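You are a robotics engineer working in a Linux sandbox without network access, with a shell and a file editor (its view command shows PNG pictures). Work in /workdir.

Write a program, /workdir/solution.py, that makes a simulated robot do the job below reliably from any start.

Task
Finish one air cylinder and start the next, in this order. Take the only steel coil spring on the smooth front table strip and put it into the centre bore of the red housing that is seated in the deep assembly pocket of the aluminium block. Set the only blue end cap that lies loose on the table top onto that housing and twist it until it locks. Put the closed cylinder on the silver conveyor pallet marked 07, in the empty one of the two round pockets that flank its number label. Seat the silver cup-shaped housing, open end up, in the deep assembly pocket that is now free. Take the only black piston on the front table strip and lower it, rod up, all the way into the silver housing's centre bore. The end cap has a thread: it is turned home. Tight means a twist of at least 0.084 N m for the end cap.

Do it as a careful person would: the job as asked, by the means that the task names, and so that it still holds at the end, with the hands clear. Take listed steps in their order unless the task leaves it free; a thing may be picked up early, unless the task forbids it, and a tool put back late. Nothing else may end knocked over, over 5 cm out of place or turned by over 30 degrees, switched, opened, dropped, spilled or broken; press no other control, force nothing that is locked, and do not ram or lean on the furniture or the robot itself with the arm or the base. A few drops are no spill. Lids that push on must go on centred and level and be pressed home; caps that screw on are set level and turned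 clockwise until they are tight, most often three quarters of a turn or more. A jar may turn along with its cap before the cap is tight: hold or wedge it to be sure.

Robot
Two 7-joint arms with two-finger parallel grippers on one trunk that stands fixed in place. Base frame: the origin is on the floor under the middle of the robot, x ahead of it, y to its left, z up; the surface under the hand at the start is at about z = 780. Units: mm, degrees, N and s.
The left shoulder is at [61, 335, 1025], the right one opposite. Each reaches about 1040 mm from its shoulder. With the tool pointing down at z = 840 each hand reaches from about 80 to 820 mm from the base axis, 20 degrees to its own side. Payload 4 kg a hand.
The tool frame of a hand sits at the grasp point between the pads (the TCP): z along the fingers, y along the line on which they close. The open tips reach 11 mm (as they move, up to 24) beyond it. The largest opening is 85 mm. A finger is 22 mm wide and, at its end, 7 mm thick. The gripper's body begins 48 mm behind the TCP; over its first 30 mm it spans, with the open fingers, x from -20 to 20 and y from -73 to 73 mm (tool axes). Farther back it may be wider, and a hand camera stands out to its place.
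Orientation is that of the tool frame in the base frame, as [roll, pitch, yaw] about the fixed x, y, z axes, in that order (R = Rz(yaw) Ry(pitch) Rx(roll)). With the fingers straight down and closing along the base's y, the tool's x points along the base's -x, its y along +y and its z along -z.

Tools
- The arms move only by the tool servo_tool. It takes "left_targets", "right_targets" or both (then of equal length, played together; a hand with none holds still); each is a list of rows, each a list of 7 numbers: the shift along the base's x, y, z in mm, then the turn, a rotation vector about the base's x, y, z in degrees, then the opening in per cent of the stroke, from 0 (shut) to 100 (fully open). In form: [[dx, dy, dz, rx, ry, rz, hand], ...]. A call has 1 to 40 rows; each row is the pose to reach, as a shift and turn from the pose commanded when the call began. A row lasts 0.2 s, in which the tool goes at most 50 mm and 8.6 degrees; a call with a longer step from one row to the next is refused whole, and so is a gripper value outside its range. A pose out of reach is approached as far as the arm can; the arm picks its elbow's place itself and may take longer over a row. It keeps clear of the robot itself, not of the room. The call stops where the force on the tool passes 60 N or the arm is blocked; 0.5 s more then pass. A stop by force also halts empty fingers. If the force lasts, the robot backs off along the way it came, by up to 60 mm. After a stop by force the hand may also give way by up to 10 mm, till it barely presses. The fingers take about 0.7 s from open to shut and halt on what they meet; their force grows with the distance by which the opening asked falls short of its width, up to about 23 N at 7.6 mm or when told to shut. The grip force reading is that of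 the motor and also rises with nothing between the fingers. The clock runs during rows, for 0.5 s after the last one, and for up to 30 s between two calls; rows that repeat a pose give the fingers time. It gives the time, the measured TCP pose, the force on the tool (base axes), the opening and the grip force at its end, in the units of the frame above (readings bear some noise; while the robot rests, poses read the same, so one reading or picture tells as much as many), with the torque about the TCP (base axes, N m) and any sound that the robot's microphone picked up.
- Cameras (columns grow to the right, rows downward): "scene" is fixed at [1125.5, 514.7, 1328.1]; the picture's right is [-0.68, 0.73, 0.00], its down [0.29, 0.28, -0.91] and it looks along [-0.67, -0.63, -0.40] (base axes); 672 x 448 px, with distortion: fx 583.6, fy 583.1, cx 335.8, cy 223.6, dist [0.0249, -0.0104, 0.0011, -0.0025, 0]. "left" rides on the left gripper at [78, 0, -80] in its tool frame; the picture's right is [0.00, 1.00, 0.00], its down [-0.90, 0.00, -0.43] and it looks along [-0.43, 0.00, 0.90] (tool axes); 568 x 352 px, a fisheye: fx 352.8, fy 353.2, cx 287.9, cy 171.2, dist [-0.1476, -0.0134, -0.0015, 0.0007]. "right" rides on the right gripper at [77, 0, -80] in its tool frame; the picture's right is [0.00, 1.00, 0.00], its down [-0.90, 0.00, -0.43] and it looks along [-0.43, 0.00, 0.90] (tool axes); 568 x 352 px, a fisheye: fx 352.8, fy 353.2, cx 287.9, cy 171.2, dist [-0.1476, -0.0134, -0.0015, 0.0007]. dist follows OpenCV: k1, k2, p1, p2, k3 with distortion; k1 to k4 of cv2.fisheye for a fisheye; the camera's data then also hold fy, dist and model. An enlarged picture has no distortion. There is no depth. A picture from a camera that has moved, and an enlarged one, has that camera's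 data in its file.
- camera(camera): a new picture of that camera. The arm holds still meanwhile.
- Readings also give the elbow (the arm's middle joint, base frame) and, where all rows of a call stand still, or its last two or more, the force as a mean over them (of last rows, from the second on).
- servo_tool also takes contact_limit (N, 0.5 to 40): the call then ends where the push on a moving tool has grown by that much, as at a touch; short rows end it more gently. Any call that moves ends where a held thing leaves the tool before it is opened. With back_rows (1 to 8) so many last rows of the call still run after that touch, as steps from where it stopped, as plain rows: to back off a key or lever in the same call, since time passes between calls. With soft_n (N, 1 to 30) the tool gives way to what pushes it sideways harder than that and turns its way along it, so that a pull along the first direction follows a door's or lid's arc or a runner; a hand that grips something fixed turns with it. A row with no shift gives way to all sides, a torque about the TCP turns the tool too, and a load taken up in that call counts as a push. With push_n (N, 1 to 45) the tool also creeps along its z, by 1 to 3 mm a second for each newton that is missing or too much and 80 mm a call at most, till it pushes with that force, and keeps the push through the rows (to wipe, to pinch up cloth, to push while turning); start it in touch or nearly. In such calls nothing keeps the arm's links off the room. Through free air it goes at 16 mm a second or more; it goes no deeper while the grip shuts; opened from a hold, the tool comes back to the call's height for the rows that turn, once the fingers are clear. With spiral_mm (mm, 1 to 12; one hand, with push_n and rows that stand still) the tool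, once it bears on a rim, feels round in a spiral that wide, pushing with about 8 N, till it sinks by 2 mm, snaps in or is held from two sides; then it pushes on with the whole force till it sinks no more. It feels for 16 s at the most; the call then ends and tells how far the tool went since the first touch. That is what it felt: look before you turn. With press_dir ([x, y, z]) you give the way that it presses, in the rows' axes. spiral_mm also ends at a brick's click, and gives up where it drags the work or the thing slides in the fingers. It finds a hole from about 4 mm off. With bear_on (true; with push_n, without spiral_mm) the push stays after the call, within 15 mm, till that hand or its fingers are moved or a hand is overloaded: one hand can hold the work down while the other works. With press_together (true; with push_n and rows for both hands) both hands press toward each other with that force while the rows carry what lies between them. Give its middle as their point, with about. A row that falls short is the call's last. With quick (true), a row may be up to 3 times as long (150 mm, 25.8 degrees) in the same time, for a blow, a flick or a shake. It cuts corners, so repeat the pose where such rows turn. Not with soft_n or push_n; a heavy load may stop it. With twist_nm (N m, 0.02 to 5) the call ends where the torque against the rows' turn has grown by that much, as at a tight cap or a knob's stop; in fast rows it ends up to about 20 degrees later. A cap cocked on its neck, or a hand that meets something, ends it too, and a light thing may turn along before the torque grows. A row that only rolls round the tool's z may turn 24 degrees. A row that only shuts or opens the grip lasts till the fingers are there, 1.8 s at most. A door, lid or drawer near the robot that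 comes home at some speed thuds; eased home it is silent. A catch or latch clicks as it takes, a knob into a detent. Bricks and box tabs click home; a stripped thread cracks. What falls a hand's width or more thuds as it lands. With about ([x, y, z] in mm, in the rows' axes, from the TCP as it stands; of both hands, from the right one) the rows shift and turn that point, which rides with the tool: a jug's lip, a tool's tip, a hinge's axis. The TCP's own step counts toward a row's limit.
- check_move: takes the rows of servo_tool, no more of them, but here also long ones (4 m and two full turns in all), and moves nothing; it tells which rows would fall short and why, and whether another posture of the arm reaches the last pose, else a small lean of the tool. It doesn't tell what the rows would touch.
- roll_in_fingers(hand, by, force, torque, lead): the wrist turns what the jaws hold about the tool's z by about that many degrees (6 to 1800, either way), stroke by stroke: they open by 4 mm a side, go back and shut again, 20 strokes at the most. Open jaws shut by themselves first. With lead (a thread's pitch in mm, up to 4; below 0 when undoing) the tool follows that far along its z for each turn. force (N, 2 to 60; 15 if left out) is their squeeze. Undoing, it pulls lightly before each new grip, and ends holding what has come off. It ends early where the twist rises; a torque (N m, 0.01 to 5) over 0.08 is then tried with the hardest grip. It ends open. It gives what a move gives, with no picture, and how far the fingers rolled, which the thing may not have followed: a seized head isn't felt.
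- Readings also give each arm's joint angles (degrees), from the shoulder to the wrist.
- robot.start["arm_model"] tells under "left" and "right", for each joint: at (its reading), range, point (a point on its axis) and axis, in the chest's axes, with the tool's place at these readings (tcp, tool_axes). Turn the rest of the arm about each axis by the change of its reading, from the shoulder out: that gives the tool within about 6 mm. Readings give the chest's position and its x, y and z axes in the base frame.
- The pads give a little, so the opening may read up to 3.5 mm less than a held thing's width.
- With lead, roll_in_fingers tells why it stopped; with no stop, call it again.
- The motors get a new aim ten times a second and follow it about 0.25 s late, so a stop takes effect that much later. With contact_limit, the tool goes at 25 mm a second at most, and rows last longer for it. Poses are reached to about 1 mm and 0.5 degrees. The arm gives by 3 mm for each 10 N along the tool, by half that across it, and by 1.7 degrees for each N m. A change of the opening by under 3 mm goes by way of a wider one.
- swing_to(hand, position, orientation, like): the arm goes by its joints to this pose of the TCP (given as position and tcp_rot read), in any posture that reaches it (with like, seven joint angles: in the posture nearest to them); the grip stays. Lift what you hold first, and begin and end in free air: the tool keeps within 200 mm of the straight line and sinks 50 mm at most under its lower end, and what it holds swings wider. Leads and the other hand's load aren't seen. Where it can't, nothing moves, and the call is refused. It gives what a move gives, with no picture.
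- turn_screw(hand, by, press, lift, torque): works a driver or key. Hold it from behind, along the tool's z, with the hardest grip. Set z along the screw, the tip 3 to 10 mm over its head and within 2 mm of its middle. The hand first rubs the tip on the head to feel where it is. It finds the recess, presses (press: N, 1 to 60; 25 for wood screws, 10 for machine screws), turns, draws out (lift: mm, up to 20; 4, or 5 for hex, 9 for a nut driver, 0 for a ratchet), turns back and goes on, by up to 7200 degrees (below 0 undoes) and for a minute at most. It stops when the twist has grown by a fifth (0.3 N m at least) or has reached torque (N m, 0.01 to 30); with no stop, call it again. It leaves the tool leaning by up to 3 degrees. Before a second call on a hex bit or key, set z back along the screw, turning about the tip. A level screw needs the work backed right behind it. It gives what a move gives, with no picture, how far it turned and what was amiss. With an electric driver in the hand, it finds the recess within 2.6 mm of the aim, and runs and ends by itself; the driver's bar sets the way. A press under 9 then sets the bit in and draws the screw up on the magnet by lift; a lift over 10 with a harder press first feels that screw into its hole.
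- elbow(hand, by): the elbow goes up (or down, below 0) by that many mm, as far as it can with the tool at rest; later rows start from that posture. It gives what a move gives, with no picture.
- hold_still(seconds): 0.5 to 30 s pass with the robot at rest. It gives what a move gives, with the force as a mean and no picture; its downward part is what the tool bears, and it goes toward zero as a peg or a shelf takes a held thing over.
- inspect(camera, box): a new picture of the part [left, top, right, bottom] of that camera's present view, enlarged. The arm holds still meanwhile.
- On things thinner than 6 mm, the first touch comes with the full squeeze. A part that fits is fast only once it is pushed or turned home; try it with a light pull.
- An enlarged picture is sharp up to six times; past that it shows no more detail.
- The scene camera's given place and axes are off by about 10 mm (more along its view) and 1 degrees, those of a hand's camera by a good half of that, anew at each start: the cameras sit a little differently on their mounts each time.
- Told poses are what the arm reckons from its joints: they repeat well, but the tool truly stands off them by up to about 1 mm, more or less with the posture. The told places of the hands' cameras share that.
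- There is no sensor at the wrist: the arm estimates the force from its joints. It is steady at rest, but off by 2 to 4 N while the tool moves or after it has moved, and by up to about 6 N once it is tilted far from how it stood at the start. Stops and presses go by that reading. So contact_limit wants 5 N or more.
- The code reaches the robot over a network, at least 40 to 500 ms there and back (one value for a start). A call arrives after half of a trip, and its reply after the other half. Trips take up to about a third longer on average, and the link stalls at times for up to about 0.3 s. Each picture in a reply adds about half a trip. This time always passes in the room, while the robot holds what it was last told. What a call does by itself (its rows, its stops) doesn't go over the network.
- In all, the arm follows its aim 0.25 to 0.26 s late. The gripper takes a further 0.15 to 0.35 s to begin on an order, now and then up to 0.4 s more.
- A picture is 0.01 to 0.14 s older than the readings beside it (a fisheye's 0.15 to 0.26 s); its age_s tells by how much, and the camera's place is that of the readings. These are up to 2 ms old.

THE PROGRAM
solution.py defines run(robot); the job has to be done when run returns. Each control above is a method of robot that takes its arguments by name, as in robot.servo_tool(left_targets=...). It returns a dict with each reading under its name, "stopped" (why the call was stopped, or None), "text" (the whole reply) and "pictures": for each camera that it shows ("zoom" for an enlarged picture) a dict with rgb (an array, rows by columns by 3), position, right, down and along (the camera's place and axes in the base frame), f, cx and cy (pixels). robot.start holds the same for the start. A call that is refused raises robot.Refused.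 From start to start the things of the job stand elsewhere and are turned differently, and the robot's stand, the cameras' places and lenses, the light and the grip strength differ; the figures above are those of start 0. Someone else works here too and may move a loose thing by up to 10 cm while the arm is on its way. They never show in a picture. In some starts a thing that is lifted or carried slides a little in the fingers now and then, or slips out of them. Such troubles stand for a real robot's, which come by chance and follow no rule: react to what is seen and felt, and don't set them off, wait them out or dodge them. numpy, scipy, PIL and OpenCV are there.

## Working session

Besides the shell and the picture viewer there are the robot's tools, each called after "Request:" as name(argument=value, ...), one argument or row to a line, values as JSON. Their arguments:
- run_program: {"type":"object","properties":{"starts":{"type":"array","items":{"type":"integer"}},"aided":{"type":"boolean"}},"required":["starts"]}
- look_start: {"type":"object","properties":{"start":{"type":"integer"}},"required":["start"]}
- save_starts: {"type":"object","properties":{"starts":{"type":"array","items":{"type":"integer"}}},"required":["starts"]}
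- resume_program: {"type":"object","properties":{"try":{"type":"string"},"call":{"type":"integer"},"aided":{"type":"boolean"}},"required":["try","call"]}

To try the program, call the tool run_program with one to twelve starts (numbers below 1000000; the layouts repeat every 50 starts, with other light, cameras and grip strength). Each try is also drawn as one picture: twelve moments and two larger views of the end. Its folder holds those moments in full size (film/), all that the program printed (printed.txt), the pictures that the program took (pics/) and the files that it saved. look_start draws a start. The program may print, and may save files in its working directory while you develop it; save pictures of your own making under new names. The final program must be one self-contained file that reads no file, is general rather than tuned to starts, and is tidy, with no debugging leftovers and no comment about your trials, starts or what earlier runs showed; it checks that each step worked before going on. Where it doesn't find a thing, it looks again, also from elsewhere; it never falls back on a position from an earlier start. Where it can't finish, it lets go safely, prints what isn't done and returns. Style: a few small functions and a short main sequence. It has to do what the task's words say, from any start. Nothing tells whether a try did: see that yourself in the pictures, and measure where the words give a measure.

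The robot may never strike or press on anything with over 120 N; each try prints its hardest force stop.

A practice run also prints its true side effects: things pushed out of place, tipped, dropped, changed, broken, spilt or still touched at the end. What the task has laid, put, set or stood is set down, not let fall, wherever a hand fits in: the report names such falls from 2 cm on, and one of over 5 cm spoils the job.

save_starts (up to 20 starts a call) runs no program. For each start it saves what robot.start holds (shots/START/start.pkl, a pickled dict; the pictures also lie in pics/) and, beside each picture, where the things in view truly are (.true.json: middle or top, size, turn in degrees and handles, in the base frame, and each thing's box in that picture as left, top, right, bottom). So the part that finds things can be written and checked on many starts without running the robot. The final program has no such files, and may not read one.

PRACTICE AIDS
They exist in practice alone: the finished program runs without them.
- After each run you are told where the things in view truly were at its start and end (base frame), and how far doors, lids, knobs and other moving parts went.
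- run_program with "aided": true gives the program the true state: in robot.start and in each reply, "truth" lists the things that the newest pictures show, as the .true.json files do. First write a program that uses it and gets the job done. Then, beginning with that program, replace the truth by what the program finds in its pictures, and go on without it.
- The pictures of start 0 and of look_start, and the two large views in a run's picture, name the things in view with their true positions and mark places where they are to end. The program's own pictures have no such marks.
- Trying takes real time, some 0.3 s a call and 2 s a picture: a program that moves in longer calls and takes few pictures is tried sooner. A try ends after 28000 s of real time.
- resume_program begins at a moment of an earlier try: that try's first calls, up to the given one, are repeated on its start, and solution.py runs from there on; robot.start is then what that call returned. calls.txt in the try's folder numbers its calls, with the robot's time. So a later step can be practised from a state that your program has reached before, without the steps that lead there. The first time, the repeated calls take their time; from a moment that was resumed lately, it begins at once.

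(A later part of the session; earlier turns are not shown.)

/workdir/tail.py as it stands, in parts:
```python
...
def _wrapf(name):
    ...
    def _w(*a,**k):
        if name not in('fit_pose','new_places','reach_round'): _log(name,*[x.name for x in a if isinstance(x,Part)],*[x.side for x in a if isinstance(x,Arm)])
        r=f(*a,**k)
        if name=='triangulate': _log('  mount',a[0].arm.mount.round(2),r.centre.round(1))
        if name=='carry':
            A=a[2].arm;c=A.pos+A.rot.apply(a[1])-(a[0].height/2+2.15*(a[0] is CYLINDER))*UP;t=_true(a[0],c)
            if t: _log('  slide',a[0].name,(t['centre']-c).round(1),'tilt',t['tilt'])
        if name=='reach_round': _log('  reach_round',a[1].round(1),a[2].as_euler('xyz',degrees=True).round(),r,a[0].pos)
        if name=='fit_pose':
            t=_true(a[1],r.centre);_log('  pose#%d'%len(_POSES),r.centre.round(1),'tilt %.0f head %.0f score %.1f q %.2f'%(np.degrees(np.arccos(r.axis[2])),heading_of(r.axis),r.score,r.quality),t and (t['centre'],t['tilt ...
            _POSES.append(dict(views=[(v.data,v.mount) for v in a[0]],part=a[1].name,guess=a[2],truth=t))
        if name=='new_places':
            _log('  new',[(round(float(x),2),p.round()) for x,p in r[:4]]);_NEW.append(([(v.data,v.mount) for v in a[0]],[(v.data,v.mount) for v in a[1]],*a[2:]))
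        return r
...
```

```bash
cd /workdir && sed -i 's/,\*a\[2:\]))/,a[2],a[3].name))/' tail.py && for s in 1 9 4; do echo == $s; grep -v "fit#\|look_over\|  lower\|triangulate\|find_" runs/032_start$s/log.txt | cut -c1-210; done
```

```text
== 1
[26 t51]   mount [-1.58  9.21 -2.07  0.56 -0.11 -0.42] [831.5 213.9 938.7]
[39 t70] search right
[54 t92]   mount [-5.51 -1.08 -2.91  0.16  0.12  0.14] [ 844.3 -152.6  831.7]
[82 t130] search right
[88 t139] pick spring right
[90 t144]   reach_round [468.6 -47.5 812.6] [180. -25.  35.] True [468.6 -47.7 812.9]
[91 t146]     grip (7.0,)  pos [468.5 -47.6 812.8] err [-0.1 -0.1  0.2] F [0.5 0.  1.9] w 14.7 ['coi 473,-45,789 y65 t0']
[91 t146] carry spring
[94 t157]   slide spring [ 0.9 -0.1 -0.2] tilt 0
[94 t157] insert spring
[100 t166]     grip (22.0,)  pos [ 840.3 -153.3  860.5] err [0.2 0.1 0.6] F [ 0.7 -0.6  2.3] w 21.6 ['coi 845,-152,822 y49 t0', 'cyl 844,-152,819 y-40 t0', 'pis 844,-152,820 y-90 t0']
[101 t168] seated spring
[131 t208] search right
[137 t216] pick end cap right
[139 t221]   reach_round [ 734.  -221.3  806. ] [180. -25.  10.] True [ 733.7 -220.9  806. ]
[140 t223]     grip (32.0,)  pos [ 733.8 -220.8  806.5] err [-0.2  0.5  0.5] F [-0.8 -0.8  1.6] w 39.1 ['end 738,-220,784 y-90 t0']
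[140 t223] carry end cap
[142 t228]   slide end cap [ 0.5  0.1 -0.3] tilt 0
[142 t228] insert end cap
[148 t238]     grip (47.0,)  pos [ 840.7 -152.7  854.5] err [0.  0.6 0. ] F [-0.9 -0.4  2.1] w 47.1 ['coi 845,-151,822 y49 t0', 'cyl 844,-151,819 y-40 t0', 'end 844,-151,832 y-87 t0', 'pis 844,-151,820 y-90 t0'
[149 t239] seated end cap
[151 t241] twist_cap right
[152 t244]     grip (28.0,)  pos [ 802.1 -162.7  900.9] err [ 0.2 -0.2 -0. ] F [0.4 0.  0.2] w 28.3 []
[179 t275] PRINT twist 15.0 [0.07] [-0.02]
[206 t305] PRINT twist 32.7 [0.07 0.11] [-0.02  0.01]
[221 t324]   !! ['stopped in row 6 (right hand): the held thing left the tool; the commanded pose is now the'] [499.9, 419.8, 1080.2] [845.5, -148.2, 863.4]
[234 t339] PRINT twist 34.2 [0.07 0.11 0.22] [-0.02  0.01 -0.02]
[249 t359]   !! ['stopped in row 7 (right hand): the held thing left the tool; the commanded pose is now the'] [499.8, 419.9, 1080.0] [848.6, -154.1, 862.7]
[262 t373] PRINT twist 33.6 [0.07 0.11 0.22 0.19] [-0.02  0.01 -0.02  0.02]
[299 t426] search left
[305 t435] pick closed cylinder left
[307 t440]   reach_round [ 832.2 -143.4  844.5] [180. -50. -32.] True [ 832.2 -143.6  844.1]
[308 t443]     grip (32.0,)  pos [ 832.1 -143.6  844.4] err [-0.1 -0.2 -0.1] F [ 1.4  2.1 -0.3] w 40.0 ['coi 844,-152,823 y-76 t0', 'cyl 844,-152,820 y-165 t0', 'end 844,-152,832 y88 t0', 'pis 844,-151,820 y145
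[308 t443] carry closed cylinder
[311 t454]   slide closed cylinder [-0.3 -0.3  1. ] tilt 0
[311 t454] insert closed cylinder
[317 t464]     grip (47.0,)  pos [820.  221.2 973.6] err [ 0.3 -0.5  0.4] F [-0.2  2.4 -0.2] w 47.6 ['coi 832,213,951 y-78 t0', 'cyl 832,213,948 y-168 t0', 'end 832,213,961 y85 t0', 'pis 832,213,949 y143 t0']
[318 t466] seated closed cylinder
[349 t513] search right
[355 t522] pick silver housing right
[357 t528]   reach_round [ 462.4 -137.5  820. ] [180. -25.  16.] True [ 462.5 -137.2  820.3]
[358 t530]     grip (32.0,)  pos [ 462.6 -137.2  820.5] err [0.2 0.3 0.5] F [ 0.3 -0.8  2. ] w 40.0 ['cyl 466,-136,792 y-121 t0']
[358 t530] carry silver housing
[360 t533]   !! ['stopped in row 2 (right hand): the held thing left the tool; the commanded pose is now the'] [500.1, 420.0, 1079.9] [462.4, -138.2, 851.1]
[360 t533] PRINT Trying again: right arm: stopped in row 2 (right hand): the held thing left the tool; the commanded pose is now the measured one.
[360 t533] withdraw right
[361 t534]     grip (32.0,)  pos [ 462.2 -138.   850.8] err [-0.2  0.2 -0.3] F [-0.1 -0.7  1.8] w 31.5 ['cyl 463,-127,792 y-123 t0']
[365 t541] seated silver housing
[368 t546] recover silver housing
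[396 t586]   new [(0.52, array([ 459., -112.,  805.]))]
[399 t593]   pose#0 [ 461.8 -129.   780.3] tilt 10 head 38 score 115.3 q 0.75 ([463.0, -127.0, 792.0], 0)
[401 t597] pick silver housing right
[403 t602]   reach_round [ 459.7 -128.7  820. ] [180. -25.  17.] True [ 459.7 -128.4  820. ]
[404 t604]     grip (32.0,)  pos [ 459.8 -128.6  820.3] err [0.1 0.1 0.3] F [-0.1 -0.4  3.1] w 39.6 ['cyl 463,-127,793 y-123 t0']
[404 t604] carry silver housing
[407 t614]   slide silver housing [ 0.4  0.  -0.2] tilt 0
[407 t614] insert silver housing
[414 t625]     grip (47.0,)  pos [ 841.2 -153.   847.2] err [0.2 0.5 0.2] F [0.1 0.6 2.2] w 47.6 ['cyl 845,-152,819 y-127 t0']
[415 t627] seated silver housing
[445 t666] search right
[452 t676] pick piston right
[454 t681]   reach_round [ 458.1 -229.   817.7] [180. -25. -25.] True [ 458.5 -228.7  817.9]
[455 t683]     grip (0.0,)  pos [ 458.5 -228.6  818.1] err [0.4 0.4 0.4] F [-0.2 -0.7  2.3] w 7.6 ['pis 462,-230,790 y-99 t0']
[455 t683] carry piston
[458 t693]   slide piston [ 0.1  0.2 -0.3] tilt 0
[458 t693] insert piston
[465 t704]     grip (15.0,)  pos [ 840.6 -153.4  860.3] err [0.1 0.1 0.1] F [ 0.2 -1.2  3.1] w 15.2 ['cyl 845,-152,819 y-127 t0', 'pis 846,-152,820 y-58 t0']
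[466 t706] seated piston
[468 t707] withdraw left
[468 t707] withdraw right
[469 t710]     grip (15.0,)  pos [ 801.5 -162.5  895.6] err [-0.4  0.  -0. ] F [0.5 0.3 1.1] w 15.2 []
== 9
[26 t44]   mount [ 0.05 -6.34 10.1  -0.37 -0.35  0.49] [781.1 213.1 940. ]
[35 t57] search right
[49 t72]   mount [ 1.84  4.94 -5.51 -0.64 -0.41 -0.43] [ 794.9 -152.1  832. ]
[78 t111] search right
[84 t119] pick spring right
[86 t123]   reach_round [435.9 -48.1 812.6] [180. -25.  37.] True [435.8 -48.3 812.4]
[87 t124]     grip (7.0,)  pos [435.8 -48.4 812.6] err [-0.1 -0.3 -0. ] F [-1.3 -0.8  1. ] w 14.8 ['coi 439,-45,789 y93 t0']
[87 t124] carry spring
[90 t134]   slide spring [0.1 0.3 0.2] tilt 0
[90 t134] insert spring
[96 t142]     grip (22.0,)  pos [ 790.5 -153.5  860.3] err [-0.2 -0.1  0.2] F [-0.9  0.4 -0.6] w 22.0 ['coi 795,-152,822 y70 t0', 'cyl 794,-152,819 y-40 t0', 'pis 794,-152,820 y-90 t0']
[97 t143] seated spring
[128 t183] search right
[134 t191] pick end cap right
[136 t195]   reach_round [ 684.6 -220.8  806. ] [180. -25.  10.] True [ 684.5 -220.3  805.4]
[137 t196]     grip (32.0,)  pos [ 684.5 -220.4  805.5] err [-0.1  0.4 -0.5] F [-0.9  0.2  1.3] w 39.2 ['end 687,-220,784 y-90 t0']
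[137 t196] carry end cap
[139 t201]   slide end cap [ 0.1 -0.4 -0. ] tilt 0
[139 t201] insert end cap
[145 t224]   !! ['the right tool went since the first touch: [-0.2, -0.8, -4.9]'] [500.2, 419.9, 1079.9] [792.3, -153.3, 851.9]
[146 t226]     grip (47.0,)  pos [ 792.3 -153.3  852. ] err [ 0.7 -0.2 -1.8] F [-0.1 -0.2 -1.2] w 47.2 ['coi 795,-153,822 y72 t0', 'cyl 794,-153,819 y-38 t0', 'end 794,-153,832 y-85 t0', 'pis 794,-153,820 y-88 
[147 t228] seated end cap
[149 t229] twist_cap right
[150 t231]     grip (28.0,)  pos [ 753.4 -163.1  900.9] err [ 0.8 -0.5 -0.4] F [-0.2 -0.3  0. ] w 28.0 []
[165 t245]   !! ['stopped in row 4 (right hand): the held thing left the tool; the commanded pose is now the'] [500.0, 419.8, 1080.0] [791.9, -152.2, 864.1]
[178 t256] PRINT twist 15.0 [0.08] [-0.03]
[205 t279] PRINT twist 34.0 [0.08 0.08] [-0.03 -0.06]
[220 t294]   !! ['stopped in row 7 (right hand): the held thing left the tool; the commanded pose is now the'] [499.9, 419.9, 1080.0] [797.2, -153.8, 862.7]
[233 t304] PRINT twist 34.8 [0.08 0.08 0.13] [-0.03 -0.06 -0.08]
[248 t319]   !! ['stopped in row 7 (right hand): the held thing left the tool; the commanded pose is now the'] [500.2, 419.8, 1079.9] [796.6, -152.5, 864.0]
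[261 t330] PRINT twist 35 [0.08 0.08 0.13 0.09] [-0.03 -0.06 -0.08 -0.02]
[299 t384] search left
[305 t390] pick closed cylinder left
[307 t395]   reach_round [ 781.8 -143.2  845.8] [180. -50. -33.] True [ 782.3 -143.9  846.3]
[308 t397]     grip (32.0,)  pos [ 782.1 -143.7  846.5] err [ 0.3 -0.5  0.7] F [-1.9 -1.7 -0.3] w 40.0 ['coi 793,-152,823 y-40 t0', 'cyl 794,-152,820 y-150 t0', 'end 794,-152,832 y103 t0', 'pis 794,-152,821 y16
[308 t397] carry closed cylinder
[311 t407]   slide closed cylinder [-0.3 -0.3  0.9] tilt 3
[311 t407] insert closed cylinder
[317 t415]     grip (47.0,)  pos [769.8 220.6 975.8] err [ 0.2 -0.4  0.5] F [-3.9  0.3 -0.7] w 47.2 ['coi 780,213,951 y-37 t0', 'cyl 781,213,948 y-147 t0', 'end 781,213,961 y106 t0']
[318 t417] seated closed cylinder
[350 t466] search right
[356 t474] pick silver housing right
[358 t478]   reach_round [ 437.  -136.1  820. ] [180. -25.  -2.] True [ 437.  -135.6  820.4]
[359 t480]     grip (32.0,)  pos [ 437.  -135.6  820.4] err [0.  0.5 0.4] F [-0.1  0.   1.1] w 40.0 ['cyl 440,-136,793 y167 t0']
[359 t480] carry silver housing
[362 t488]   slide silver housing [-0.8  0.3 -3.8] tilt 1
[362 t488] insert silver housing
[369 t507]   !! ['the right tool went since the first touch: [-4.3, -2.6, -5.6]', 'stopped in row 3 (right hand): it sank and bears again, or is held from two sides; the com'] [500.1, 420.1, 1079.9] [787.3, -15
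[370 t509]     grip (47.0,)  pos [ 787.3 -155.2  845.3] err [0. 0. 0.] F [-1.  -0.8 -0.2] w 47.2 ['cyl 794,-153,819 y-172 t0']
[371 t510] seated silver housing
[402 t551] search right
[408 t558] pick piston right
[410 t562]   reach_round [ 419.9 -222.6  817.7] [-180.  -25.  -33.] True [ 420.7 -222.6  817.4]
[411 t564]     grip (0.0,)  pos [ 420.8 -222.5  817.4] err [ 0.9  0.1 -0.3] F [-0.1 -0.3 -0.3] w 8.0 ['pis 424,-224,790 y-93 t0']
[411 t564] carry piston
[414 t571]   !! ['stopped in row 14 (right hand): the held thing left the tool; the commanded pose is now th'] [500.0, 420.1, 1079.8] [651.7, -163.0, 877.2]
[414 t571] PRINT Trying again: right arm: stopped in row 14 (right hand): the held thing left the tool; the commanded pose is now the measured one.
[414 t571] withdraw right
[415 t572]     grip (0.0,)  pos [ 651.3 -162.9  877.1] err [-0.4  0.1 -0.1] F [-1.5 -0.9  0. ] w 0.0 []
[418 t579] seated piston
[421 t584] recover piston
[450 t623]   new [(0.66, array([ 618., -183.,  785.]))]
[461 t638]   pose#0 [ 613.3 -188.8  787.7] tilt 109 head -123 score 134.6 q 0.67 ([613.0, -189.0, 787.0], 109)
[461 t638] stand_up piston
[466 t660]   !! ['stopped in row 13 (right hand): the force on the tool changed by as much as was asked; the'] [500.1, 420.2, 1079.9] [615.1, -187.4, 813.5]
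[467 t661]   reach_round [ 614.5 -186.9  807.9] [ 180.   18. -123.] False [ 614.8 -186.4  857.5]
[469 t666]   reach_round [ 617.4 -182.5  807.5] [ 180.    0. -123.] True [ 617.9 -182.7  811. ]
[470 t668]     grip (0.0,)  pos [ 617.8 -182.2  811.6] err [0.4 0.3 4.1] F [-1.3 -1.   7. ] w 19.2 ['pis 613,-189,787 y-107 t109']
[474 t681]   !! ['heard: thud', 'stopped in row 14 (right hand): the held thing left the tool; the commanded pose is now th'] [499.9, 420.6, 1079.8] [491.6, -98.8, 904.2]
[474 t681] PRINT Trying again: right arm: stopped in row 14 (right hand): the held thing left the tool; the commanded pose is now the measured one.
[474 t681] withdraw right
[475 t683]     grip (0.0,)  pos [ 493.  -100.7  904.1] err [ 1.4 -1.9 -0.1] F [-0.6 -0.2 -0.3] w 0.0 []
[506 t727]   new [(0.78, array([ 568., -141.,  785.]))]
[517 t741]   pose#1 [ 558.  -141.8  786.8] tilt 110 head -177 score 140.4 q 0.71 ([558.0, -142.0, 787.0], 108)
[517 t741] stand_up piston
[522 t761]   reach_round [ 560.3 -141.7  807.9] [ 180.   18. -177.] True [ 560.3 -141.3  808.7]
[523 t763]     grip (0.0,)  pos [ 560.3 -141.3  807.6] err [ 0.   0.4 -0.3] F [-0.7 -0.1  0.5] w 18.8 ['pis 558,-141,787 y36 t109']
[526 t772]   !! ['heard: thud', 'stopped in row 26 (right hand): the held thing left the tool; the commanded pose is now th'] [500.1, 420.1, 1079.9] [560.8, -141.5, 904.8]
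[526 t772] PRINT Trying again: right arm: stopped in row 26 (right hand): the held thing left the tool; the commanded pose is now the measured one.
[526 t772] withdraw right
[527 t773]     grip (0.0,)  pos [ 560.7 -141.5  904.7] err [-0.1  0.  -0.1] F [ 0.9  0.  -0.6] w 0.0 []
[558 t817]   new [(0.33, array([650., -25., 815.]))]
[568 t832]   pose#2 [654.1 -25.4 824.4] tilt 0 head 0 score 123.2 q 0.57 ([654.0, -25.0, 824.0], 0)
[570 t840] pick piston right
[572 t844]   reach_round [650.3 -27.4 851.5] [180. -25.  28.] True [650.1 -27.2 852.4]
[573 t846]     grip (0.0,)  pos [650.3 -27.3 851.4] err [-0.   0.1 -0.1] F [-1.  -0.6  0.9] w 8.0 ['pis 654,-25,825 y-16 t0']
[573 t846] carry piston
[575 t851]   slide piston [0.  0.  0.3] tilt 0
[575 t851] insert piston
[581 t862]   !! ['the right tool went since the first touch: [-4.5, -0.4, -6.2]', 'stopped in row 3 (right hand): it sank and bears again, or is held from two sides; the com'] [500.1, 420.2, 1079.9] [786.9, -15
[582 t864]     grip (15.0,)  pos [ 787.8 -154.7  860.7] err [ 0.9 -0.2  0.3] F [-1.3  0.3  0.1] w 14.8 ['cyl 795,-152,819 y-171 t0', 'pis 795,-152,820 y-21 t0']
[583 t865] seated piston
[585 t867] withdraw left
[585 t867] withdraw right
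[586 t868]     grip (15.0,)  pos [ 753.4 -162.9  896.1] err [ 0.8 -0.3  0.1] F [-0.4 -0.3  1. ] w 14.8 []
== 4
[26 t44]   mount [-4.03  2.65 -3.26  0.01 -0.    0.05] [781.7 263.1 940.5]
[35 t57] search right
[49 t72]   mount [ 3.4  -0.23 -2.5   0.07  0.32  0.36] [ 794.4 -102.3  830.4]
[78 t110] search right
[85 t119] pick spring right
[87 t123]   reach_round [417.    9.5 812.6] [180. -25.  44.] True [416.7   9.9 812.9]
[88 t125]     grip (7.0,)  pos [417.6  10.  812.9] err [0.6 0.5 0.3] F [ 1.4 -4.5 -1. ] w 14.8 ['coi 420,13,789 y-90 t0']
[88 t125] carry spring
[90 t129]   !! ['stopped in row 10 (right hand): the held thing left the tool; the commanded pose is now th'] [500.0, 419.9, 1080.0] [478.2, -81.8, 842.8]
[90 t129] PRINT Trying again: right arm: stopped in row 10 (right hand): the held thing left the tool; the commanded pose is now the measured one.
[90 t129] withdraw right
[91 t130]     grip (7.0,)  pos [477.6 -80.6 842.8] err [-0.6  1.2  0. ] F [-1.8 -0.1  0.8] w 6.5 []
[95 t137] seated spring
[98 t142] recover spring
[127 t181]   new [(0.45, array([488.,  39., 785.]))]
[138 t195]   pose#0 [490.7  38.1 787.9] tilt 89 head -131 score 203.2 q 0.51 ([491.0, 39.0, 788.0], 90)
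[138 t195] stand_up spring
[143 t216]   reach_round [487.2  34.1 808. ] [ 180.   18. -131.] True [487.1  34.6 808.2]
[144 t218]     grip (0.0,)  pos [487.   34.6 808.1] err [-0.2  0.5  0.1] F [-0.9 -1.5 -0.2] w 14.8 ['coi 491,39,788 y-41 t90']
[151 t239]     grip (24.8,)  pos [417.9  -3.5 803.3] err [-0.2 -0.1  0.1] F [ 0.3 -1.9  2.6] w 25.2 ['coi 429,-10,788 y16 t0']
[179 t277]   new [(0.66, array([430.,  -9., 785.]))]
[182 t284]   pose#1 [427.8 -10.7 779.5] tilt 2 head -117 score 45.6 q 0.74 ([429.0, -10.0, 788.0], 0)
[184 t287] pick spring right
[186 t291]   reach_round [424.5 -13.5 812.6] [180. -25.  41.] True [424.1 -12.9 812.7]
[187 t293]     grip (7.0,)  pos [424.1 -13.  812.8] err [-0.4  0.5  0.2] F [-1.  -0.7 -1. ] w 14.8 ['coi 428,-9,789 y16 t0']
[187 t293] carry spring
[190 t303]   slide spring [ 1.4  0.6 -0.2] tilt 0
[190 t303] insert spring
[196 t310]     grip (22.0,)  pos [ 790.4 -102.9  858.4] err [ 0.1  0.6 -0.3] F [-0.1 -1.2 -1.1] w 22.0 ['coi 796,-101,822 y-11 t0', 'cyl 794,-102,819 y-40 t0', 'pis 794,-102,820 y-90 t0']
[197 t312] seated spring
[228 t351] search right
[234 t359] pick end cap right
[236 t362]   reach_round [ 683.9 -171.3  806. ] [180. -25.  15.] True [ 683.3 -171.1  805.3]
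[237 t364]     grip (32.0,)  pos [ 683.5 -171.   806.4] err [-0.4  0.3  0.4] F [-0.7 -3.4 -0.5] w 39.6 ['end 688,-170,784 y-90 t0']
[237 t364] carry end cap
[239 t369]   slide end cap [0.6 0.3 0.4] tilt 0
[239 t369] insert end cap
[245 t392]   !! ['the right tool went since the first touch: [-0.9, -2.4, -1.4]'] [499.8, 420.3, 1079.9] [790.0, -105.2, 853.3]
[246 t394]     grip (47.0,)  pos [ 790.  -105.1  853.4] err [-0.5 -1.9  0.3] F [-1.  -2.3 -0.5] w 46.8 ['coi 796,-101,822 y-4 t0', 'cyl 794,-103,819 y-34 t0', 'end 794,-103,832 y-80 t0', 'pis 795,-103,820 y-83 
[247 t396] seated end cap
[249 t397] twist_cap right
[250 t399]     grip (28.0,)  pos [ 752.5 -115.5  899.2] err [-0.4 -0.  -0.4] F [-1.  -0.2 -0.4] w 28.1 []
[277 t423] PRINT twist 15.0 [0.76] [0.64]
[304 t446] PRINT twist 33.2 [0.76 0.77] [0.64 0.65]
[319 t461]   !! ['stopped in row 7 (right hand): the held thing left the tool; the commanded pose is now the'] [499.7, 420.0, 1079.9] [797.6, -102.0, 867.8]
[332 t472] PRINT twist 34.1 [0.76 0.77 0.89] [ 0.64  0.65 -0.02]
[347 t487]   !! ['stopped in row 7 (right hand): the held thing left the tool; the commanded pose is now the'] [499.9, 420.1, 1080.0] [798.5, -104.5, 864.2]
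[360 t497] PRINT twist 35 [0.76 0.77 0.89 0.21] [ 0.64  0.65 -0.02 -0.02]
[398 t551] search left
[404 t558] pick closed cylinder left
[406 t562]   reach_round [781.5 -94.8 846.1] [180. -50. -31.] True [781.7 -94.9 845.2]
[407 t564]     grip (32.0,)  pos [781.6 -95.  846.4] err [ 0.1 -0.2  0.3] F [-1.3  0.7  0. ] w 40.0 ['coi 795,-104,822 y-117 t0', 'cyl 794,-102,820 y-147 t0', 'end 794,-102,832 y107 t0', 'pis 794,-102,820 y164 
[407 t564] carry closed cylinder
[410 t574]   slide closed cylinder [-0.2 -0.4 -0.6] tilt 0
[410 t574] insert closed cylinder
[416 t582]     grip (47.0,)  pos [769.2 270.  975.6] err [-0.5 -0.3  0.1] F [-2.   1.3  0.6] w 47.2 ['coi 782,261,951 y-117 t0', 'cyl 781,263,948 y-147 t0', 'end 781,263,961 y107 t0', 'pis 781,263,949 y164 t0']
[417 t584] seated closed cylinder
[449 t632] search right
[455 t640] pick silver housing right
[457 t644]   reach_round [ 431.4 -112.6  820. ] [180. -25.  11.] True [ 431.2 -113.   819.6]
[458 t645]     grip (32.0,)  pos [ 431.3 -113.1  819.9] err [-0.1 -0.5 -0.1] F [-0.7  0.3  0.8] w 40.0 ['cyl 435,-112,792 y157 t0']
[458 t645] carry silver housing
[461 t654]   slide silver housing [ 0.6  0.1 -0.1] tilt 2
[461 t654] insert silver housing
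[468 t678]   !! ['the right tool went since the first touch: [0.4, 0.7, -2.0]'] [500.1, 419.8, 1079.7] [791.8, -102.2, 845.0]
[469 t680]     grip (47.0,)  pos [ 791.8 -102.3  845. ] err [ 0.9  0.9 -0.2] F [-1.1 -2.3 -0.3] w 47.2 ['cyl 794,-101,819 y165 t0']
[470 t682] seated silver housing
[501 t721] search right
[507 t728] pick piston right
[509 t732]   reach_round [ 416.8 -185.1  817.7] [180. -25. -27.] True [ 416.1 -185.3  817.5]
[510 t734]     grip (0.0,)  pos [ 416.1 -185.4  817.6] err [-0.7 -0.3 -0.1] F [-2.4 -1.4 -1.1] w 7.9 ['pis 420,-187,790 y-90 t0']
[510 t734] carry piston
[513 t743]   slide piston [-0.3 -0.1 -0.4] tilt 2
[513 t743] insert piston
[519 t752]   !! ['the right tool went since the first touch: [0.4, 0.0, -14.5]', 'stopped in row 3 (right hand): it sank and bears again, or is held from two sides; the com'] [500.1, 419.9, 1079.6] [790.3, -102
[520 t758]     grip (15.0,)  pos [ 790.6 -102.8  853.2] err [0.3 0.1 0.9] F [-0.8 -1.7  1.5] w 16.6 ['cyl 794,-102,819 y164 t0', 'pis 794,-102,820 y-44 t1']
[521 t759] seated piston
[523 t761] recover piston
[552 t799]   new [(0.55, array([ 728., -151.,  805.])), (0.42, array([826., -97., 785.])), (0.32, array([ 712., -269.,  845.])), (0.31, array([ 498., -265.,  845.]))]
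[563 t812]   pose#2 [ 724.4 -127.4  799.5] tilt 87 head 55 score 38.4 q 0.34 ([693.0, -217.0, 793.0], 0)
[575 t830]   pose#3 [829.2 -84.7 786.9] tilt 117 head -143 score 40.1 q 0.34 ([693.0, -217.0, 793.0], 0)
[586 t847]   pose#4 [ 699.  -280.3  839.5] tilt 162 head 30 score 5.9 q 0.22 ([693.0, -217.0, 793.0], 0)
[589 t858]   pose#5 [ 511.2 -287.2  842.1] tilt 90 head -0 score 8.5 q 0.34 ([693.0, -217.0, 793.0], 0)
[596 t867]   pose#6 [ 421.3 -170.3  787.2] tilt 99 head -113 score -22.0 q 0.00 ([693.0, -217.0, 793.0], 0)
[596 t867] PRINT Trying again: the piston is nowhere to be seen.
[596 t867] withdraw right
[597 t872]     grip (85.0,)  pos [ 394.2 -160.4  885.7] err [-0.5  0.1  0.2] F [-0.8 -2.8  0.2] w 85.3 []
[628 t917]   new [(0.55, array([ 728., -151.,  805.])), (0.43, array([826., -97., 785.])), (0.31, array([ 500., -261.,  845.])), (0.27, array([ 712., -269.,  845.]))]
[639 t930]   pose#7 [ 723.  -129.6  803.4] tilt 87 head 55 score 37.1 q 0.33 ([693.0, -217.0, 793.0], 0)
[651 t947]   pose#8 [829.  -85.8 787.1] tilt 120 head -137 score 37.8 q 0.34 ([693.0, -217.0, 793.0], 0)
[655 t959]   pose#9 [ 511.  -286.1  827.7] tilt 93 head 0 score 9.3 q 0.36 ([693.0, -217.0, 793.0], 0)
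[665 t969]   pose#10 [ 698.6 -280.4  841.3] tilt 162 head 30 score 3.2 q 0.21 ([693.0, -217.0, 793.0], 0)
[672 t983]   pose#11 [ 399.2 -176.1  791.7] tilt 95 head -115 score -22.0 q 0.00 ([693.0, -217.0, 793.0], 0)
[672 t983] PRINT Trying again: the piston is nowhere to be seen.
[672 t983] withdraw right
[673 t988]     grip (85.0,)  pos [ 394.6 -160.7  885.1] err [-0.1 -0.2 -0.4] F [-0.5 -2.7  2.1] w 85.3 []
[704 t1033]   new [(0.58, array([ 728., -151.,  805.])), (0.4, array([826., -97., 785.])), (0.3, array([ 498., -267.,  845.])), (0.27, array([ 712., -269.,  845.]))]
[715 t1046]   pose#12 [ 722.7 -129.6  804.5] tilt 86 head 55 score 36.4 q 0.33 ([693.0, -217.0, 793.0], 0)
[727 t1066]   pose#13 [829.2 -84.7 787.4] tilt 117 head -143 score 39.9 q 0.34 ([693.0, -217.0, 793.0], 0)
[731 t1078]   pose#14 [ 511.3 -292.3  848.3] tilt 93 head 0 score 9.1 q 0.35 ([693.0, -217.0, 793.0], 0)
[741 t1088]   pose#15 [ 699.  -282.4  844.2] tilt 153 head 6 score 7.6 q 0.23 ([693.0, -217.0, 793.0], 0)
[748 t1104]   pose#16 [ 415.7 -166.3  792.6] tilt 99 head -113 score -21.8 q 0.01 ([693.0, -217.0, 793.0], 0)
[748 t1104] PRINT Trying again: the piston is nowhere to be seen.
[748 t1104] withdraw right
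[749 t1109]     grip (85.0,)  pos [ 394.7 -160.2  885.4] err [ 0.   0.3 -0.1] F [-0.3 -3.1  0.7] w 85.3 []
[780 t1156]   new [(0.56, array([ 728., -151.,  805.])), (0.42, array([826., -97., 785.])), (0.3, array([ 712., -267.,  845.])), (0.3, array([ 498., -267.,  845.]))]
[791 t1170]   pose#17 [ 724.3 -127.1  798.5] tilt 87 head 55 score 40.0 q 0.34 ([693.0, -217.0, 793.0], 0)
[803 t1188]   pose#18 [828.9 -84.6 786.4] tilt 117 head -143 score 40.0 q 0.34 ([693.0, -217.0, 793.0], 0)
[814 t1204]   pose#19 [ 698.7 -279.7  839.5] tilt 162 head 30 score 5.2 q 0.22 ([693.0, -217.0, 793.0], 0)
[817 t1214]   pose#20 [ 489.9 -289.5  834.4] tilt 90 head -180 score 9.0 q 0.35 ([693.0, -217.0, 793.0], 0)
[824 t1223]   pose#21 [ 415.9 -175.   773.9] tilt 98 head -114 score -21.8 q 0.01 ([693.0, -217.0, 793.0], 0)
[824 t1223] PRINT Trying again: the piston is nowhere to be seen.
[824 t1223] withdraw right
[825 t1228]     grip (85.0,)  pos [ 394.6 -160.7  885.5] err [-0.1 -0.2  0. ] F [-1.7 -3.3 -1.2] w 85.3 []
[856 t1274]   new [(0.54, array([ 728., -151.,  805.])), (0.41, array([826., -97., 785.])), (0.28, array([ 500., -273.,  845.])), (0.27, array([ 712., -269.,  845.]))]
[867 t1288]   pose#22 [ 723.  -129.9  805.2] tilt 87 head 55 score 38.1 q 0.34 ([693.0, -217.0, 793.0], 0)
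[879 t1304]   pose#23 [829.2 -84.7 786.8] tilt 117 head -143 score 39.4 q 0.34 ([693.0, -217.0, 793.0], 0)
[883 t1315]   pose#24 [ 490.3 -295.4  841.5] tilt 87 head 180 score 8.6 q 0.34 ([693.0, -217.0, 793.0], 0)
[893 t1326]   pose#25 [ 698.5 -280.1  839.3] tilt 162 head 30 score 4.4 q 0.22 ([693.0, -217.0, 793.0], 0)
[900 t1341]   pose#26 [ 423.  -167.9  770.7] tilt 100 head -115 score -21.9 q 0.00 ([693.0, -217.0, 793.0], 0)
[900 t1341] PRINT Trying again: the piston is nowhere to be seen.
[900 t1341] withdraw right
[901 t1345]     grip (85.0,)  pos [ 394.6 -160.5  885.6] err [-0.1  0.   0.1] F [ 0.8 -3.5 -1.1] w 85.3 []
[932 t1391]   new [(0.56, array([ 728., -151.,  805.])), (0.41, array([826., -97., 785.])), (0.31, array([ 500., -263.,  845.])), (0.3, array([ 712., -269.,  845.]))]
[943 t1404]   pose#27 [ 723.  -129.8  804.6] tilt 87 head 55 score 37.1 q 0.33 ([693.0, -217.0, 793.0], 0)
[955 t1423]   pose#28 [829.  -85.8 787.6] tilt 120 head -137 score 38.1 q 0.34 ([693.0, -217.0, 793.0], 0)
[959 t1434]   pose#29 [ 511.5 -285.7  832. ] tilt 93 head 0 score 9.1 q 0.36 ([693.0, -217.0, 793.0], 0)
[969 t1444]   pose#30 [ 699.  -280.   839.3] tilt 162 head 30 score 6.2 q 0.22 ([693.0, -217.0, 793.0], 0)
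[976 t1459]   pose#31 [ 420.1 -184.9  771.6] tilt 95 head -115 score -21.8 q 0.01 ([693.0, -217.0, 793.0], 0)
[976 t1459] PRINT Trying again: the piston is nowhere to be seen.
[976 t1459] withdraw right
[977 t1463]     grip (85.0,)  pos [ 394.4 -160.4  885.8] err [-0.3  0.1  0.3] F [-2.4 -2.   2.8] w 85.3 []
[1008 t1509]   new [(0.53, array([ 728., -153.,  805.])), (0.42, array([826., -97., 785.])), (0.32, array([ 500., -261.,  845.])), (0.3, array([ 712., -269.,  845.]))]
[1019 t1522]   pose#32 [ 723.  -129.9  805.3] tilt 87 head 55 score 36.4 q 0.33 ([693.0, -217.0, 793.0], 0)
[1031 t1538]   pose#33 [829.6 -84.6 788. ] tilt 117 head -143 score 39.5 q 0.34 ([693.0, -217.0, 793.0], 0)
[1035 t1550]   pose#34 [ 489.9 -281.   828.1] tilt 90 head -180 score 9.0 q 0.35 ([693.0, -217.0, 793.0], 0)
[1045 t1560]   pose#35 [ 698.9 -280.   839.9] tilt 162 head 30 score 5.3 q 0.22 ([693.0, -217.0, 793.0], 0)
[1052 t1574]   pose#36 [ 400.4 -183.8  789.6] tilt 92 head -112 score -22.0 q 0.00 ([693.0, -217.0, 793.0], 0)
[1052 t1574] PRINT Trying again: the piston is nowhere to be seen.
[1052 t1574] withdraw right
[1053 t1578]     grip (85.0,)  pos [ 394.8 -160.4  885.7] err [0.1 0.1 0.2] F [-0.9 -3.6  1.2] w 85.3 []
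[1056 t1587] PRINT Stopped: the piston can't be got back. Not done: piston into the silver housing.
[1056 t1587] withdraw left
[1056 t1587] withdraw right
```

```bash
cd /workdir && cat tw.py; grep -ln "twist\|orbit" ex*.py; sed -n '/^def insert/,/^def assemble/p' main_v1.py; sed -n '/def settle/,/def grip/p' main_v1.py; for r in runs/02[5-7]*; do echo $r; head -c 1500 $r/printed.txt; done
```

```text
import pickle,numpy as np,sys
np.set_printoptions(suppress=True, linewidth=220,precision=2)
D=pickle.load(open(f'runs/{sys.argv[1]}/tw.pkl','rb'))
for tag in sys.argv[2]:
    S=np.array([s for t,s in D if t==tag]);T=S[...,8]+np.cross(S[...,:3],S[...,3:6])[...,2]/1000
    print(tag,'T',T.mean(0),'per stroke',T.mean(1),'all %.3f'%T.mean())
    if S[...,5].mean()>5:
        for n,i in (('Fx',3),('Fy',4),('Fz',5),('Mx',6),('rz',11)): print('   ',n,S[...,i].mean(0))
        print('    rel',((S[...,12]-S[...,13])%360)[:,[0,-1]].T,((S[...,12]-S[...,13])%360)[:,-6:].mean(1));print('    cap',((S[...,13]-S[:,:1,13]+180)%360-180).mean(0))
ex6.py
ex9.py
exc.py
runs/025_start7
15 ['time_s: 173.1'] None [1.51 3.36 0.  ] [-1.2 -2.  12.8] [-0.08 -0.06  0.09] ['cyl 795,-202,819 y-42 t0', 'end 795,-202,832 y-146 t0']
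[-1.09  3.06 37.6 ]
40 ['time_s: 183.4', 'stops so far: 1', 'stopped in row 12 (right hand): the arm was blocked; the commanded pose is now the measured one'] stopped in row 12 (right hand): the arm was blocked; the commanded pose is now the measured one [9.01 0.56 0.5 ] [-0.8 -1.5  2.9] [ 0.   -0.11  0.07] ['cyl 795,-202,820 y-69 t1', 'end 795,-202,832 y-174 t1']
[ 9.31  0.96 48.5 ]
40 ['time_s: 193.1', 'stops so far: 2', 'stopped in row 12 (right hand): the arm was blocked; the commanded pose is now the measured one'] stopped in row 12 (right hand): the arm was blocked; the commanded pose is now the measured one [8.81 1.96 0.2 ] [-0.8 -1.6  3.2] [ 0.05 -0.1  -0.1 ] ['cyl 795,-202,820 y-96 t1', 'end 795,-202,832 y158 t1']
[ 9.21  1.26 47.9 ]
211.2 [0.22 0.15 0.16 0.33 0.1  0.13 0.15 0.21 0.22 0.19 0.05 0.02] 0.16073333333333326 [-6.18 -1.22 25.96] [ 7.51 -1.84  0.2 ] ['cyl 794,-201,819 y-130 t0', 'end 794,-201,832 y124 t0']
224.2 [ 0.04  0.16  0.06  0.04 -0.    0.07  0.14  0.16  0.16  0.21  0.02  0.12] 0.09722916666666669
237.2 [ 0.15  0.14  0.23  0.38  0.49  0.15  0.17  0.07  0.09 -0.07 -0.05  0.03] 0.14741249999999992 [-4.16 -3.04 23.82] [ 8.41 -0.14 -0.1 ] ['cyl 795,-202,819 y-159 t0', 'end 795,-202,832 y95 t0']
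250.4 [-0.09  0.02  0.11 -0.01  0.12  0.16  0.12  0.16  0.06  0.09  0.16  0.17] 0.08715416666666669
runs/026_start7
Traceback (most recent call last):
  File "solution.py", line 611, in run
    stroke('A',24,-3,32);stroke('x',24,-8,32,5);stroke('B',24,-3,32);stroke('F',24,-3,-6);stroke('G',-24,3,-6);stroke('C',-24,12,32,4)
                                                                                                               ~~~~~~^^^^^^^^^^^^^^^^^
  File "solution.py", line 606, in stroke
    r=robot.servo_tool(right_targets=[[*map(float,s),0,0,step,28/.85]]);a.read(r);a.aim=a.aim+s;a.aim_rot=t*a.aim_rot
Refused: row 1 steps farther than a row can; nothing moved
runs/027_start7
```

```bash
cd /workdir && cat ex10.py | head -60; ls runs/*/tw.pkl; python3 tw.py 027_start7 ABFGCD 2>&1 | head -60
```

```text
def run(robot):
    np.set_printoptions(suppress=True, linewidth=200, legacy='1.25')
    side='left' if robot.start['left_grip_width']<45 else 'right'
    a=Arm(robot,side,25);a.opening=32.0
    def near():
        r=robot.camera(camera=side)
        return ['%s %d,%d,%d y%d t%d'%(t['name'][:3],*t['centre'],t['yaw'],t['tilt']) for t in r['truth'] if 'centre' in t and 'tilt' in t and t['name'] in('end cap','cylinder housing') and norm((np.array(t['centre'])-a.pos)[:2])<30]
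    print(a.pos,near())
    r=robot.servo_tool(**{side+'_targets':[[0,0,0,0,0,0,32/85*100]]*3},push_n=8,spiral_mm=4,press_dir=[0,0,-1]);a.read(r)
    print([l for l in r['text'].split('\n') if not l.startswith(('left_','right_','chest'))],r['stopped'])
    print(a.pos,a.force,near())
    a.aim=a.pos;a.grip(47);a.move(a.aim+30*UP);print(near())
runs/027_start7/tw.pkl
A T [0.19 0.16 0.16 0.17 0.18 0.16 0.2  0.21 0.22 0.11 0.07 0.07 0.09 0.08 0.1  0.09] per stroke [0.14 0.03 0.14 0.25 0.13 0.15] all 0.141
    Fx [ -9.95 -10.58 -10.48 -10.08 -11.03 -11.72 -11.35 -11.32 -11.92 -11.03 -11.03 -10.72  -9.87  -9.7   -8.97  -9.45]
    Fy [-5.35 -5.   -5.17 -5.13 -4.85 -5.   -5.6  -5.02 -4.92 -4.03 -4.25 -3.58 -3.82 -4.08 -4.47 -4.27]
    Fz [34.65 34.73 34.5  34.55 34.87 34.72 34.7  33.88 34.1  33.83 34.05 33.82 33.7  33.73 33.8  34.37]
    Mx [ 0.09  0.04  0.03  0.07  0.04  0.01  0.05 -0.01 -0.04 -0.15 -0.18 -0.21 -0.18 -0.21 -0.21 -0.18]
    rz [-0.05 -0.06 -0.11 -0.02 -0.09 -0.01 -0.12  0.08 -0.04 -0.02 -0.07 -0.07  0.01 -0.    0.03  0.06]
    rel [[ 51.  55.  57.  60.  56.  55.]
 [ 94.  98. 101. 101. 100.  98.]] [87.17 91.5  94.   95.17 93.17 90.83]
    cap [  0.    -3.    -6.17  -8.83 -12.   -14.83 -18.17 -20.67 -23.83 -26.83 -29.83 -33.   -35.5  -38.33 -41.33 -44.33]
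B T [0.29 0.28 0.29 0.34 0.34 0.36 0.33 0.32 0.21 0.11 0.09 0.08 0.08 0.15 0.15 0.17] per stroke [0.21 0.18 0.18 0.29 0.27 0.22] all 0.224
    Fx [-10.52 -10.12  -8.95  -9.    -8.4   -7.33  -6.92  -7.02  -5.42  -4.52  -4.27  -3.3   -1.82  -1.08  -0.63  -0.5 ]
    Fy [-5.1  -4.95 -4.5  -4.27 -4.42 -4.1  -4.2  -3.85 -3.15 -3.03 -3.65 -3.58 -4.02 -4.17 -4.18 -4.38]
    Fz [34.67 34.43 33.58 33.35 33.47 33.25 32.98 33.2  32.57 32.32 31.85 31.8  31.65 31.32 31.25 30.98]
    Mx [ 0.07  0.01  0.02  0.06  0.05  0.01  0.01 -0.09 -0.16 -0.2  -0.21 -0.19 -0.18 -0.22 -0.29 -0.34]
    rz [0.32 0.41 0.43 0.43 0.48 0.45 0.44 0.35 0.35 0.38 0.27 0.29 0.25 0.38 0.28 0.31]
    rel [[106. 106. 106. 106. 106. 106.]
 [106. 106. 106. 106. 106. 106.]] [106.   106.   106.   106.   106.   105.83]
    cap [  0.    -2.33  -4.67  -6.5   -8.17  -9.67 -11.17 -12.5  -14.   -15.5  -17.5  -19.33 -20.83 -21.83 -23.   -23.83]
F T [ 0.21  0.16  0.16  0.13  0.09  0.15  0.11  0.07  0.02  0.04  0.04  0.02 -0.05  0.02  0.01 -0.05] per stroke [ 0.06  0.19 -0.01  0.16  0.04 -0.01] all 0.072
G T [0.03 0.04 0.08 0.07 0.03 0.   0.03 0.05 0.14 0.15 0.08 0.13 0.12 0.13 0.19 0.19] per stroke [0.12 0.11 0.11 0.09 0.07 0.06] all 0.091
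C T [0.01 0.08 0.07 0.09 0.16 0.12 0.17] per stroke [0.08 0.06 0.08 0.16 0.1  0.11] all 0.099
    Fx [-11.82 -12.13 -12.62 -12.37 -12.53 -11.42 -10.53]
    Fy [-3.67 -3.82 -4.   -4.55 -5.12 -5.03 -4.78]
    Fz [34.28 34.35 34.45 34.13 35.03 35.08 34.88]
    Mx [-0.29 -0.22 -0.11 -0.07  0.    0.02  0.05]
    rz [-0.09 -0.18 -0.15 -0.05 -0.08 -0.15 -0.17]
    rel [[99. 99. 99. 99. 99. 98.]
 [51. 52. 52. 53. 52. 51.]] [71.   71.67 71.17 72.17 71.83 71.17]
    cap [ 0.    7.83 15.5  23.83 31.83 39.67 47.5 ]
Traceback (most recent call last):
  File "/workdir/tw.py", line 5, in <module>
    S=np.array([s for t,s in D if t==tag]);T=S[...,8]+np.cross(S[...,:3],S[...,3:6])[...,2]/1000
                                             ~^^^^^^^
IndexError: index 8 is out of bounds for axis 0 with size 0
```

```bash
cd /workdir && sed -n '/^def pick/,/^def assemble/p' main_v1.py | head -130; cat ex11.py | head -40
```

```text
def pick(arm, part, top):
    """Lifts the part and gives the middle of its top in the tool frame."""
    rot = arm.aim_rot
    grasp(arm, part, grip_point(top, rot, part.width, part.bite), rot)
    hold = arm.rot.inv().apply(top - arm.pos) * [1, 0, 1]
    see_held(arm, part, hold)
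    arm.move(arm.aim + 30 * UP, speed=50.0)
    return hold


def feel_in(arm, goal, entry):
    """Lowers the TCP to the goal from `entry` above it; where the part catches, it tries beside."""
    for offset in [np.zeros(3), *(spin(137.5 * k).apply([0.55 * np.sqrt(k), 0, 0]) for k in range(1, 16))]:
        arm.move(goal + offset + (entry + 3) * UP, speed=40.0)
        for height in sorted({max(entry - 4, 0), 0}, reverse=True):
            arm.move(goal + offset + height * UP, speed=20.0)
            if arm.pos[2] - arm.aim[2] > 2.0:
                break
        else:
            return True
    return False


def place(arm, part, hold, seat, release):
    """Lowers the held part into the seat until its top is `release` above it, and lets go."""
    view = arm.viewpoint(seat.centre, seat.rot)
    gate = seat.gate + part.height * UP - seat.rot.apply(hold)
    if norm((arm.aim - view)[:2]) < norm((gate - view)[:2]):
        gate = np.array([*arm.aim[:2], view[2]])
    arm.move(gate, seat.rot, speed=CARRY)
    arm.move(view, speed=CARRY)
    centre = measure(arm, seat.shape, seat.centre, seat.rot)
    if centre is None:
        raise Failed(f"the seat for the {part.name} is not to be seen")
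    see_held(arm, part, hold)
    goal = centre + release * UP - arm.rot.apply(hold)
    arm.move(np.array([*goal[:2], arm.aim[2]]), speed=CARRY)
    if not feel_in(arm, goal, part.height - release):
        raise Mishap(f"the {part.name} doesn't go in")
    arm.grip(part.width + 7)
    arm.move(arm.aim + 35 * UP, speed=80.0)


def put(arm, part, seat, rise, release=None, top=None):
    """Takes the part to the seat and checks that it sits there, its top `rise` above it."""
    goal = seat.centre + rise * UP
    top = find_part(arm, part) if top is None else measure(arm, part.near, top, arm.stance(top), 4.0)
    place(arm, part, pick(arm, part, top), seat, rise if release is None else release)
    top = measure(arm, part.near, goal, seat.rot, 4.0)
    print(part.name, None if top is None else (top - goal).round(1))
    return goal if top is None else top


def twist_cap(arm, top):
    """Turns the cap clockwise under both fingertips, whose push wedges the housing in its pocket."""
    first = spin(30) * arm.stance(top)
    touch = grip_point(top, first, 28.0, 0.0, back=3.0)
    arm.grip(28.0)
    give, loaded, free = 15.0, [], []

    def stroke(step):
        twists = []
        for _ in range(12):
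            arm.orbit(top, step)
            twists.append(arm.moment[2] + np.cross(arm.pos - top, arm.force)[2] / 1000)
        return np.mean(twists)

    for count in range(8):
        arm.move(touch + 6 * UP, first)
        arm.move(touch - give * UP, speed=30.0)
        loaded.append(stroke(-5))
        print(give, arm.force, (arm.pos - touch).round(1))
        if count > 0:
            give = min(give + 32 - arm.force[2], 35)
        arm.move(arm.pos + 8 * UP, speed=40.0)
        free.append(stroke(5))
        print("twist", np.round(loaded, 2), np.round(free, 2))
        if count > 2 and np.mean(loaded[2:]) - np.mean(free) > TIGHT:
            return
    print("the end cap doesn't get tight")


def run(robot):
    left, right = Arm(robot, "left", 50.0), Arm(robot, "right", 25.0)
    turn_out(left)
    turn_out(right)
    find_mount(left)
    left.park()
    pallet = find_pallet_pocket(left)
    left.park()
    find_mount(right)
    rim = find_red_housing(right)
    survey(right, rim.centre)
    put(right, SPRING, rim, -1.0, release=SPRING.bite + 1.5)
    cap = put(right, CAP, rim, CYLINDER.height - HOUSING.height)
    twist_cap(right, cap)
    right.park()
    put(left, CYLINDER, pallet, CYLINDER.height - PALLET_POCKET_DEPTH, top=cap)
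    left.park()
    proud = HOUSING.height - BLOCK_POCKET_DEPTH
    put(right, HOUSING, rim._replace(shape=POCKET, centre=rim.centre - proud * UP), proud)
    put(right, PISTON, rim._replace(shape=SILVER_RIM), -1.0, release=PISTON.bite + 1.5)
    right.park()
import pickle
def run(robot):
    np.set_printoptions(suppress=True, linewidth=200, legacy='1.25',precision=2)
    side='right'
    a=Arm(robot,side,25);top=np.array([793.9,-201.8,836.3])
    def near():
        r=robot.camera(camera=side);return tr(r)
    def tr(r): return [t['yaw'] for t in r['truth'] if 'centre' in t and 'tilt' in t and t['name'] in('end cap','cylinder housing') and norm((np.array(t['centre'])-a.pos)[:2])<30]
    mid = a.stance(top)
    a.grip(28.0);near();D=[]
    def stroke(tag,start,step,give,n=16):
        rot=spin(start)*mid;touch = grip_point(top, rot, 28.0, 0.0, back=3.0)
        a.move(touch+6*UP,rot);a.move(touch-give*UP,speed=40.);S=[]
        for _ in range(n):
            t=spin(step);s=t.apply(a.aim-top)+top-a.aim
            r=robot.servo_tool(right_targets=[[*map(float,s),0,0,step,28/.85]]);a.read(r);a.aim=a.aim+s;a.aim_rot=t*a.aim_rot
            S.append([*(a.pos-top),*a.force,*a.moment,*(a.rot*a.aim_rot.inv()).as_rotvec(degrees=True),*tr(r)])
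        S=np.array(S);D.append((tag,S))
        a.move(np.array([*a.aim[:2],touch[2]+6]),speed=60.)
    for k in range(6):
        stroke('A',24,-3,32);stroke('x',24,-8,32,5);stroke('B',24,-3,32);stroke('F',24,-3,-6);stroke('G',-24,3,-6);stroke('C',-28,8,32,7)
    pickle.dump(D,open('tw.pkl','wb'))
```

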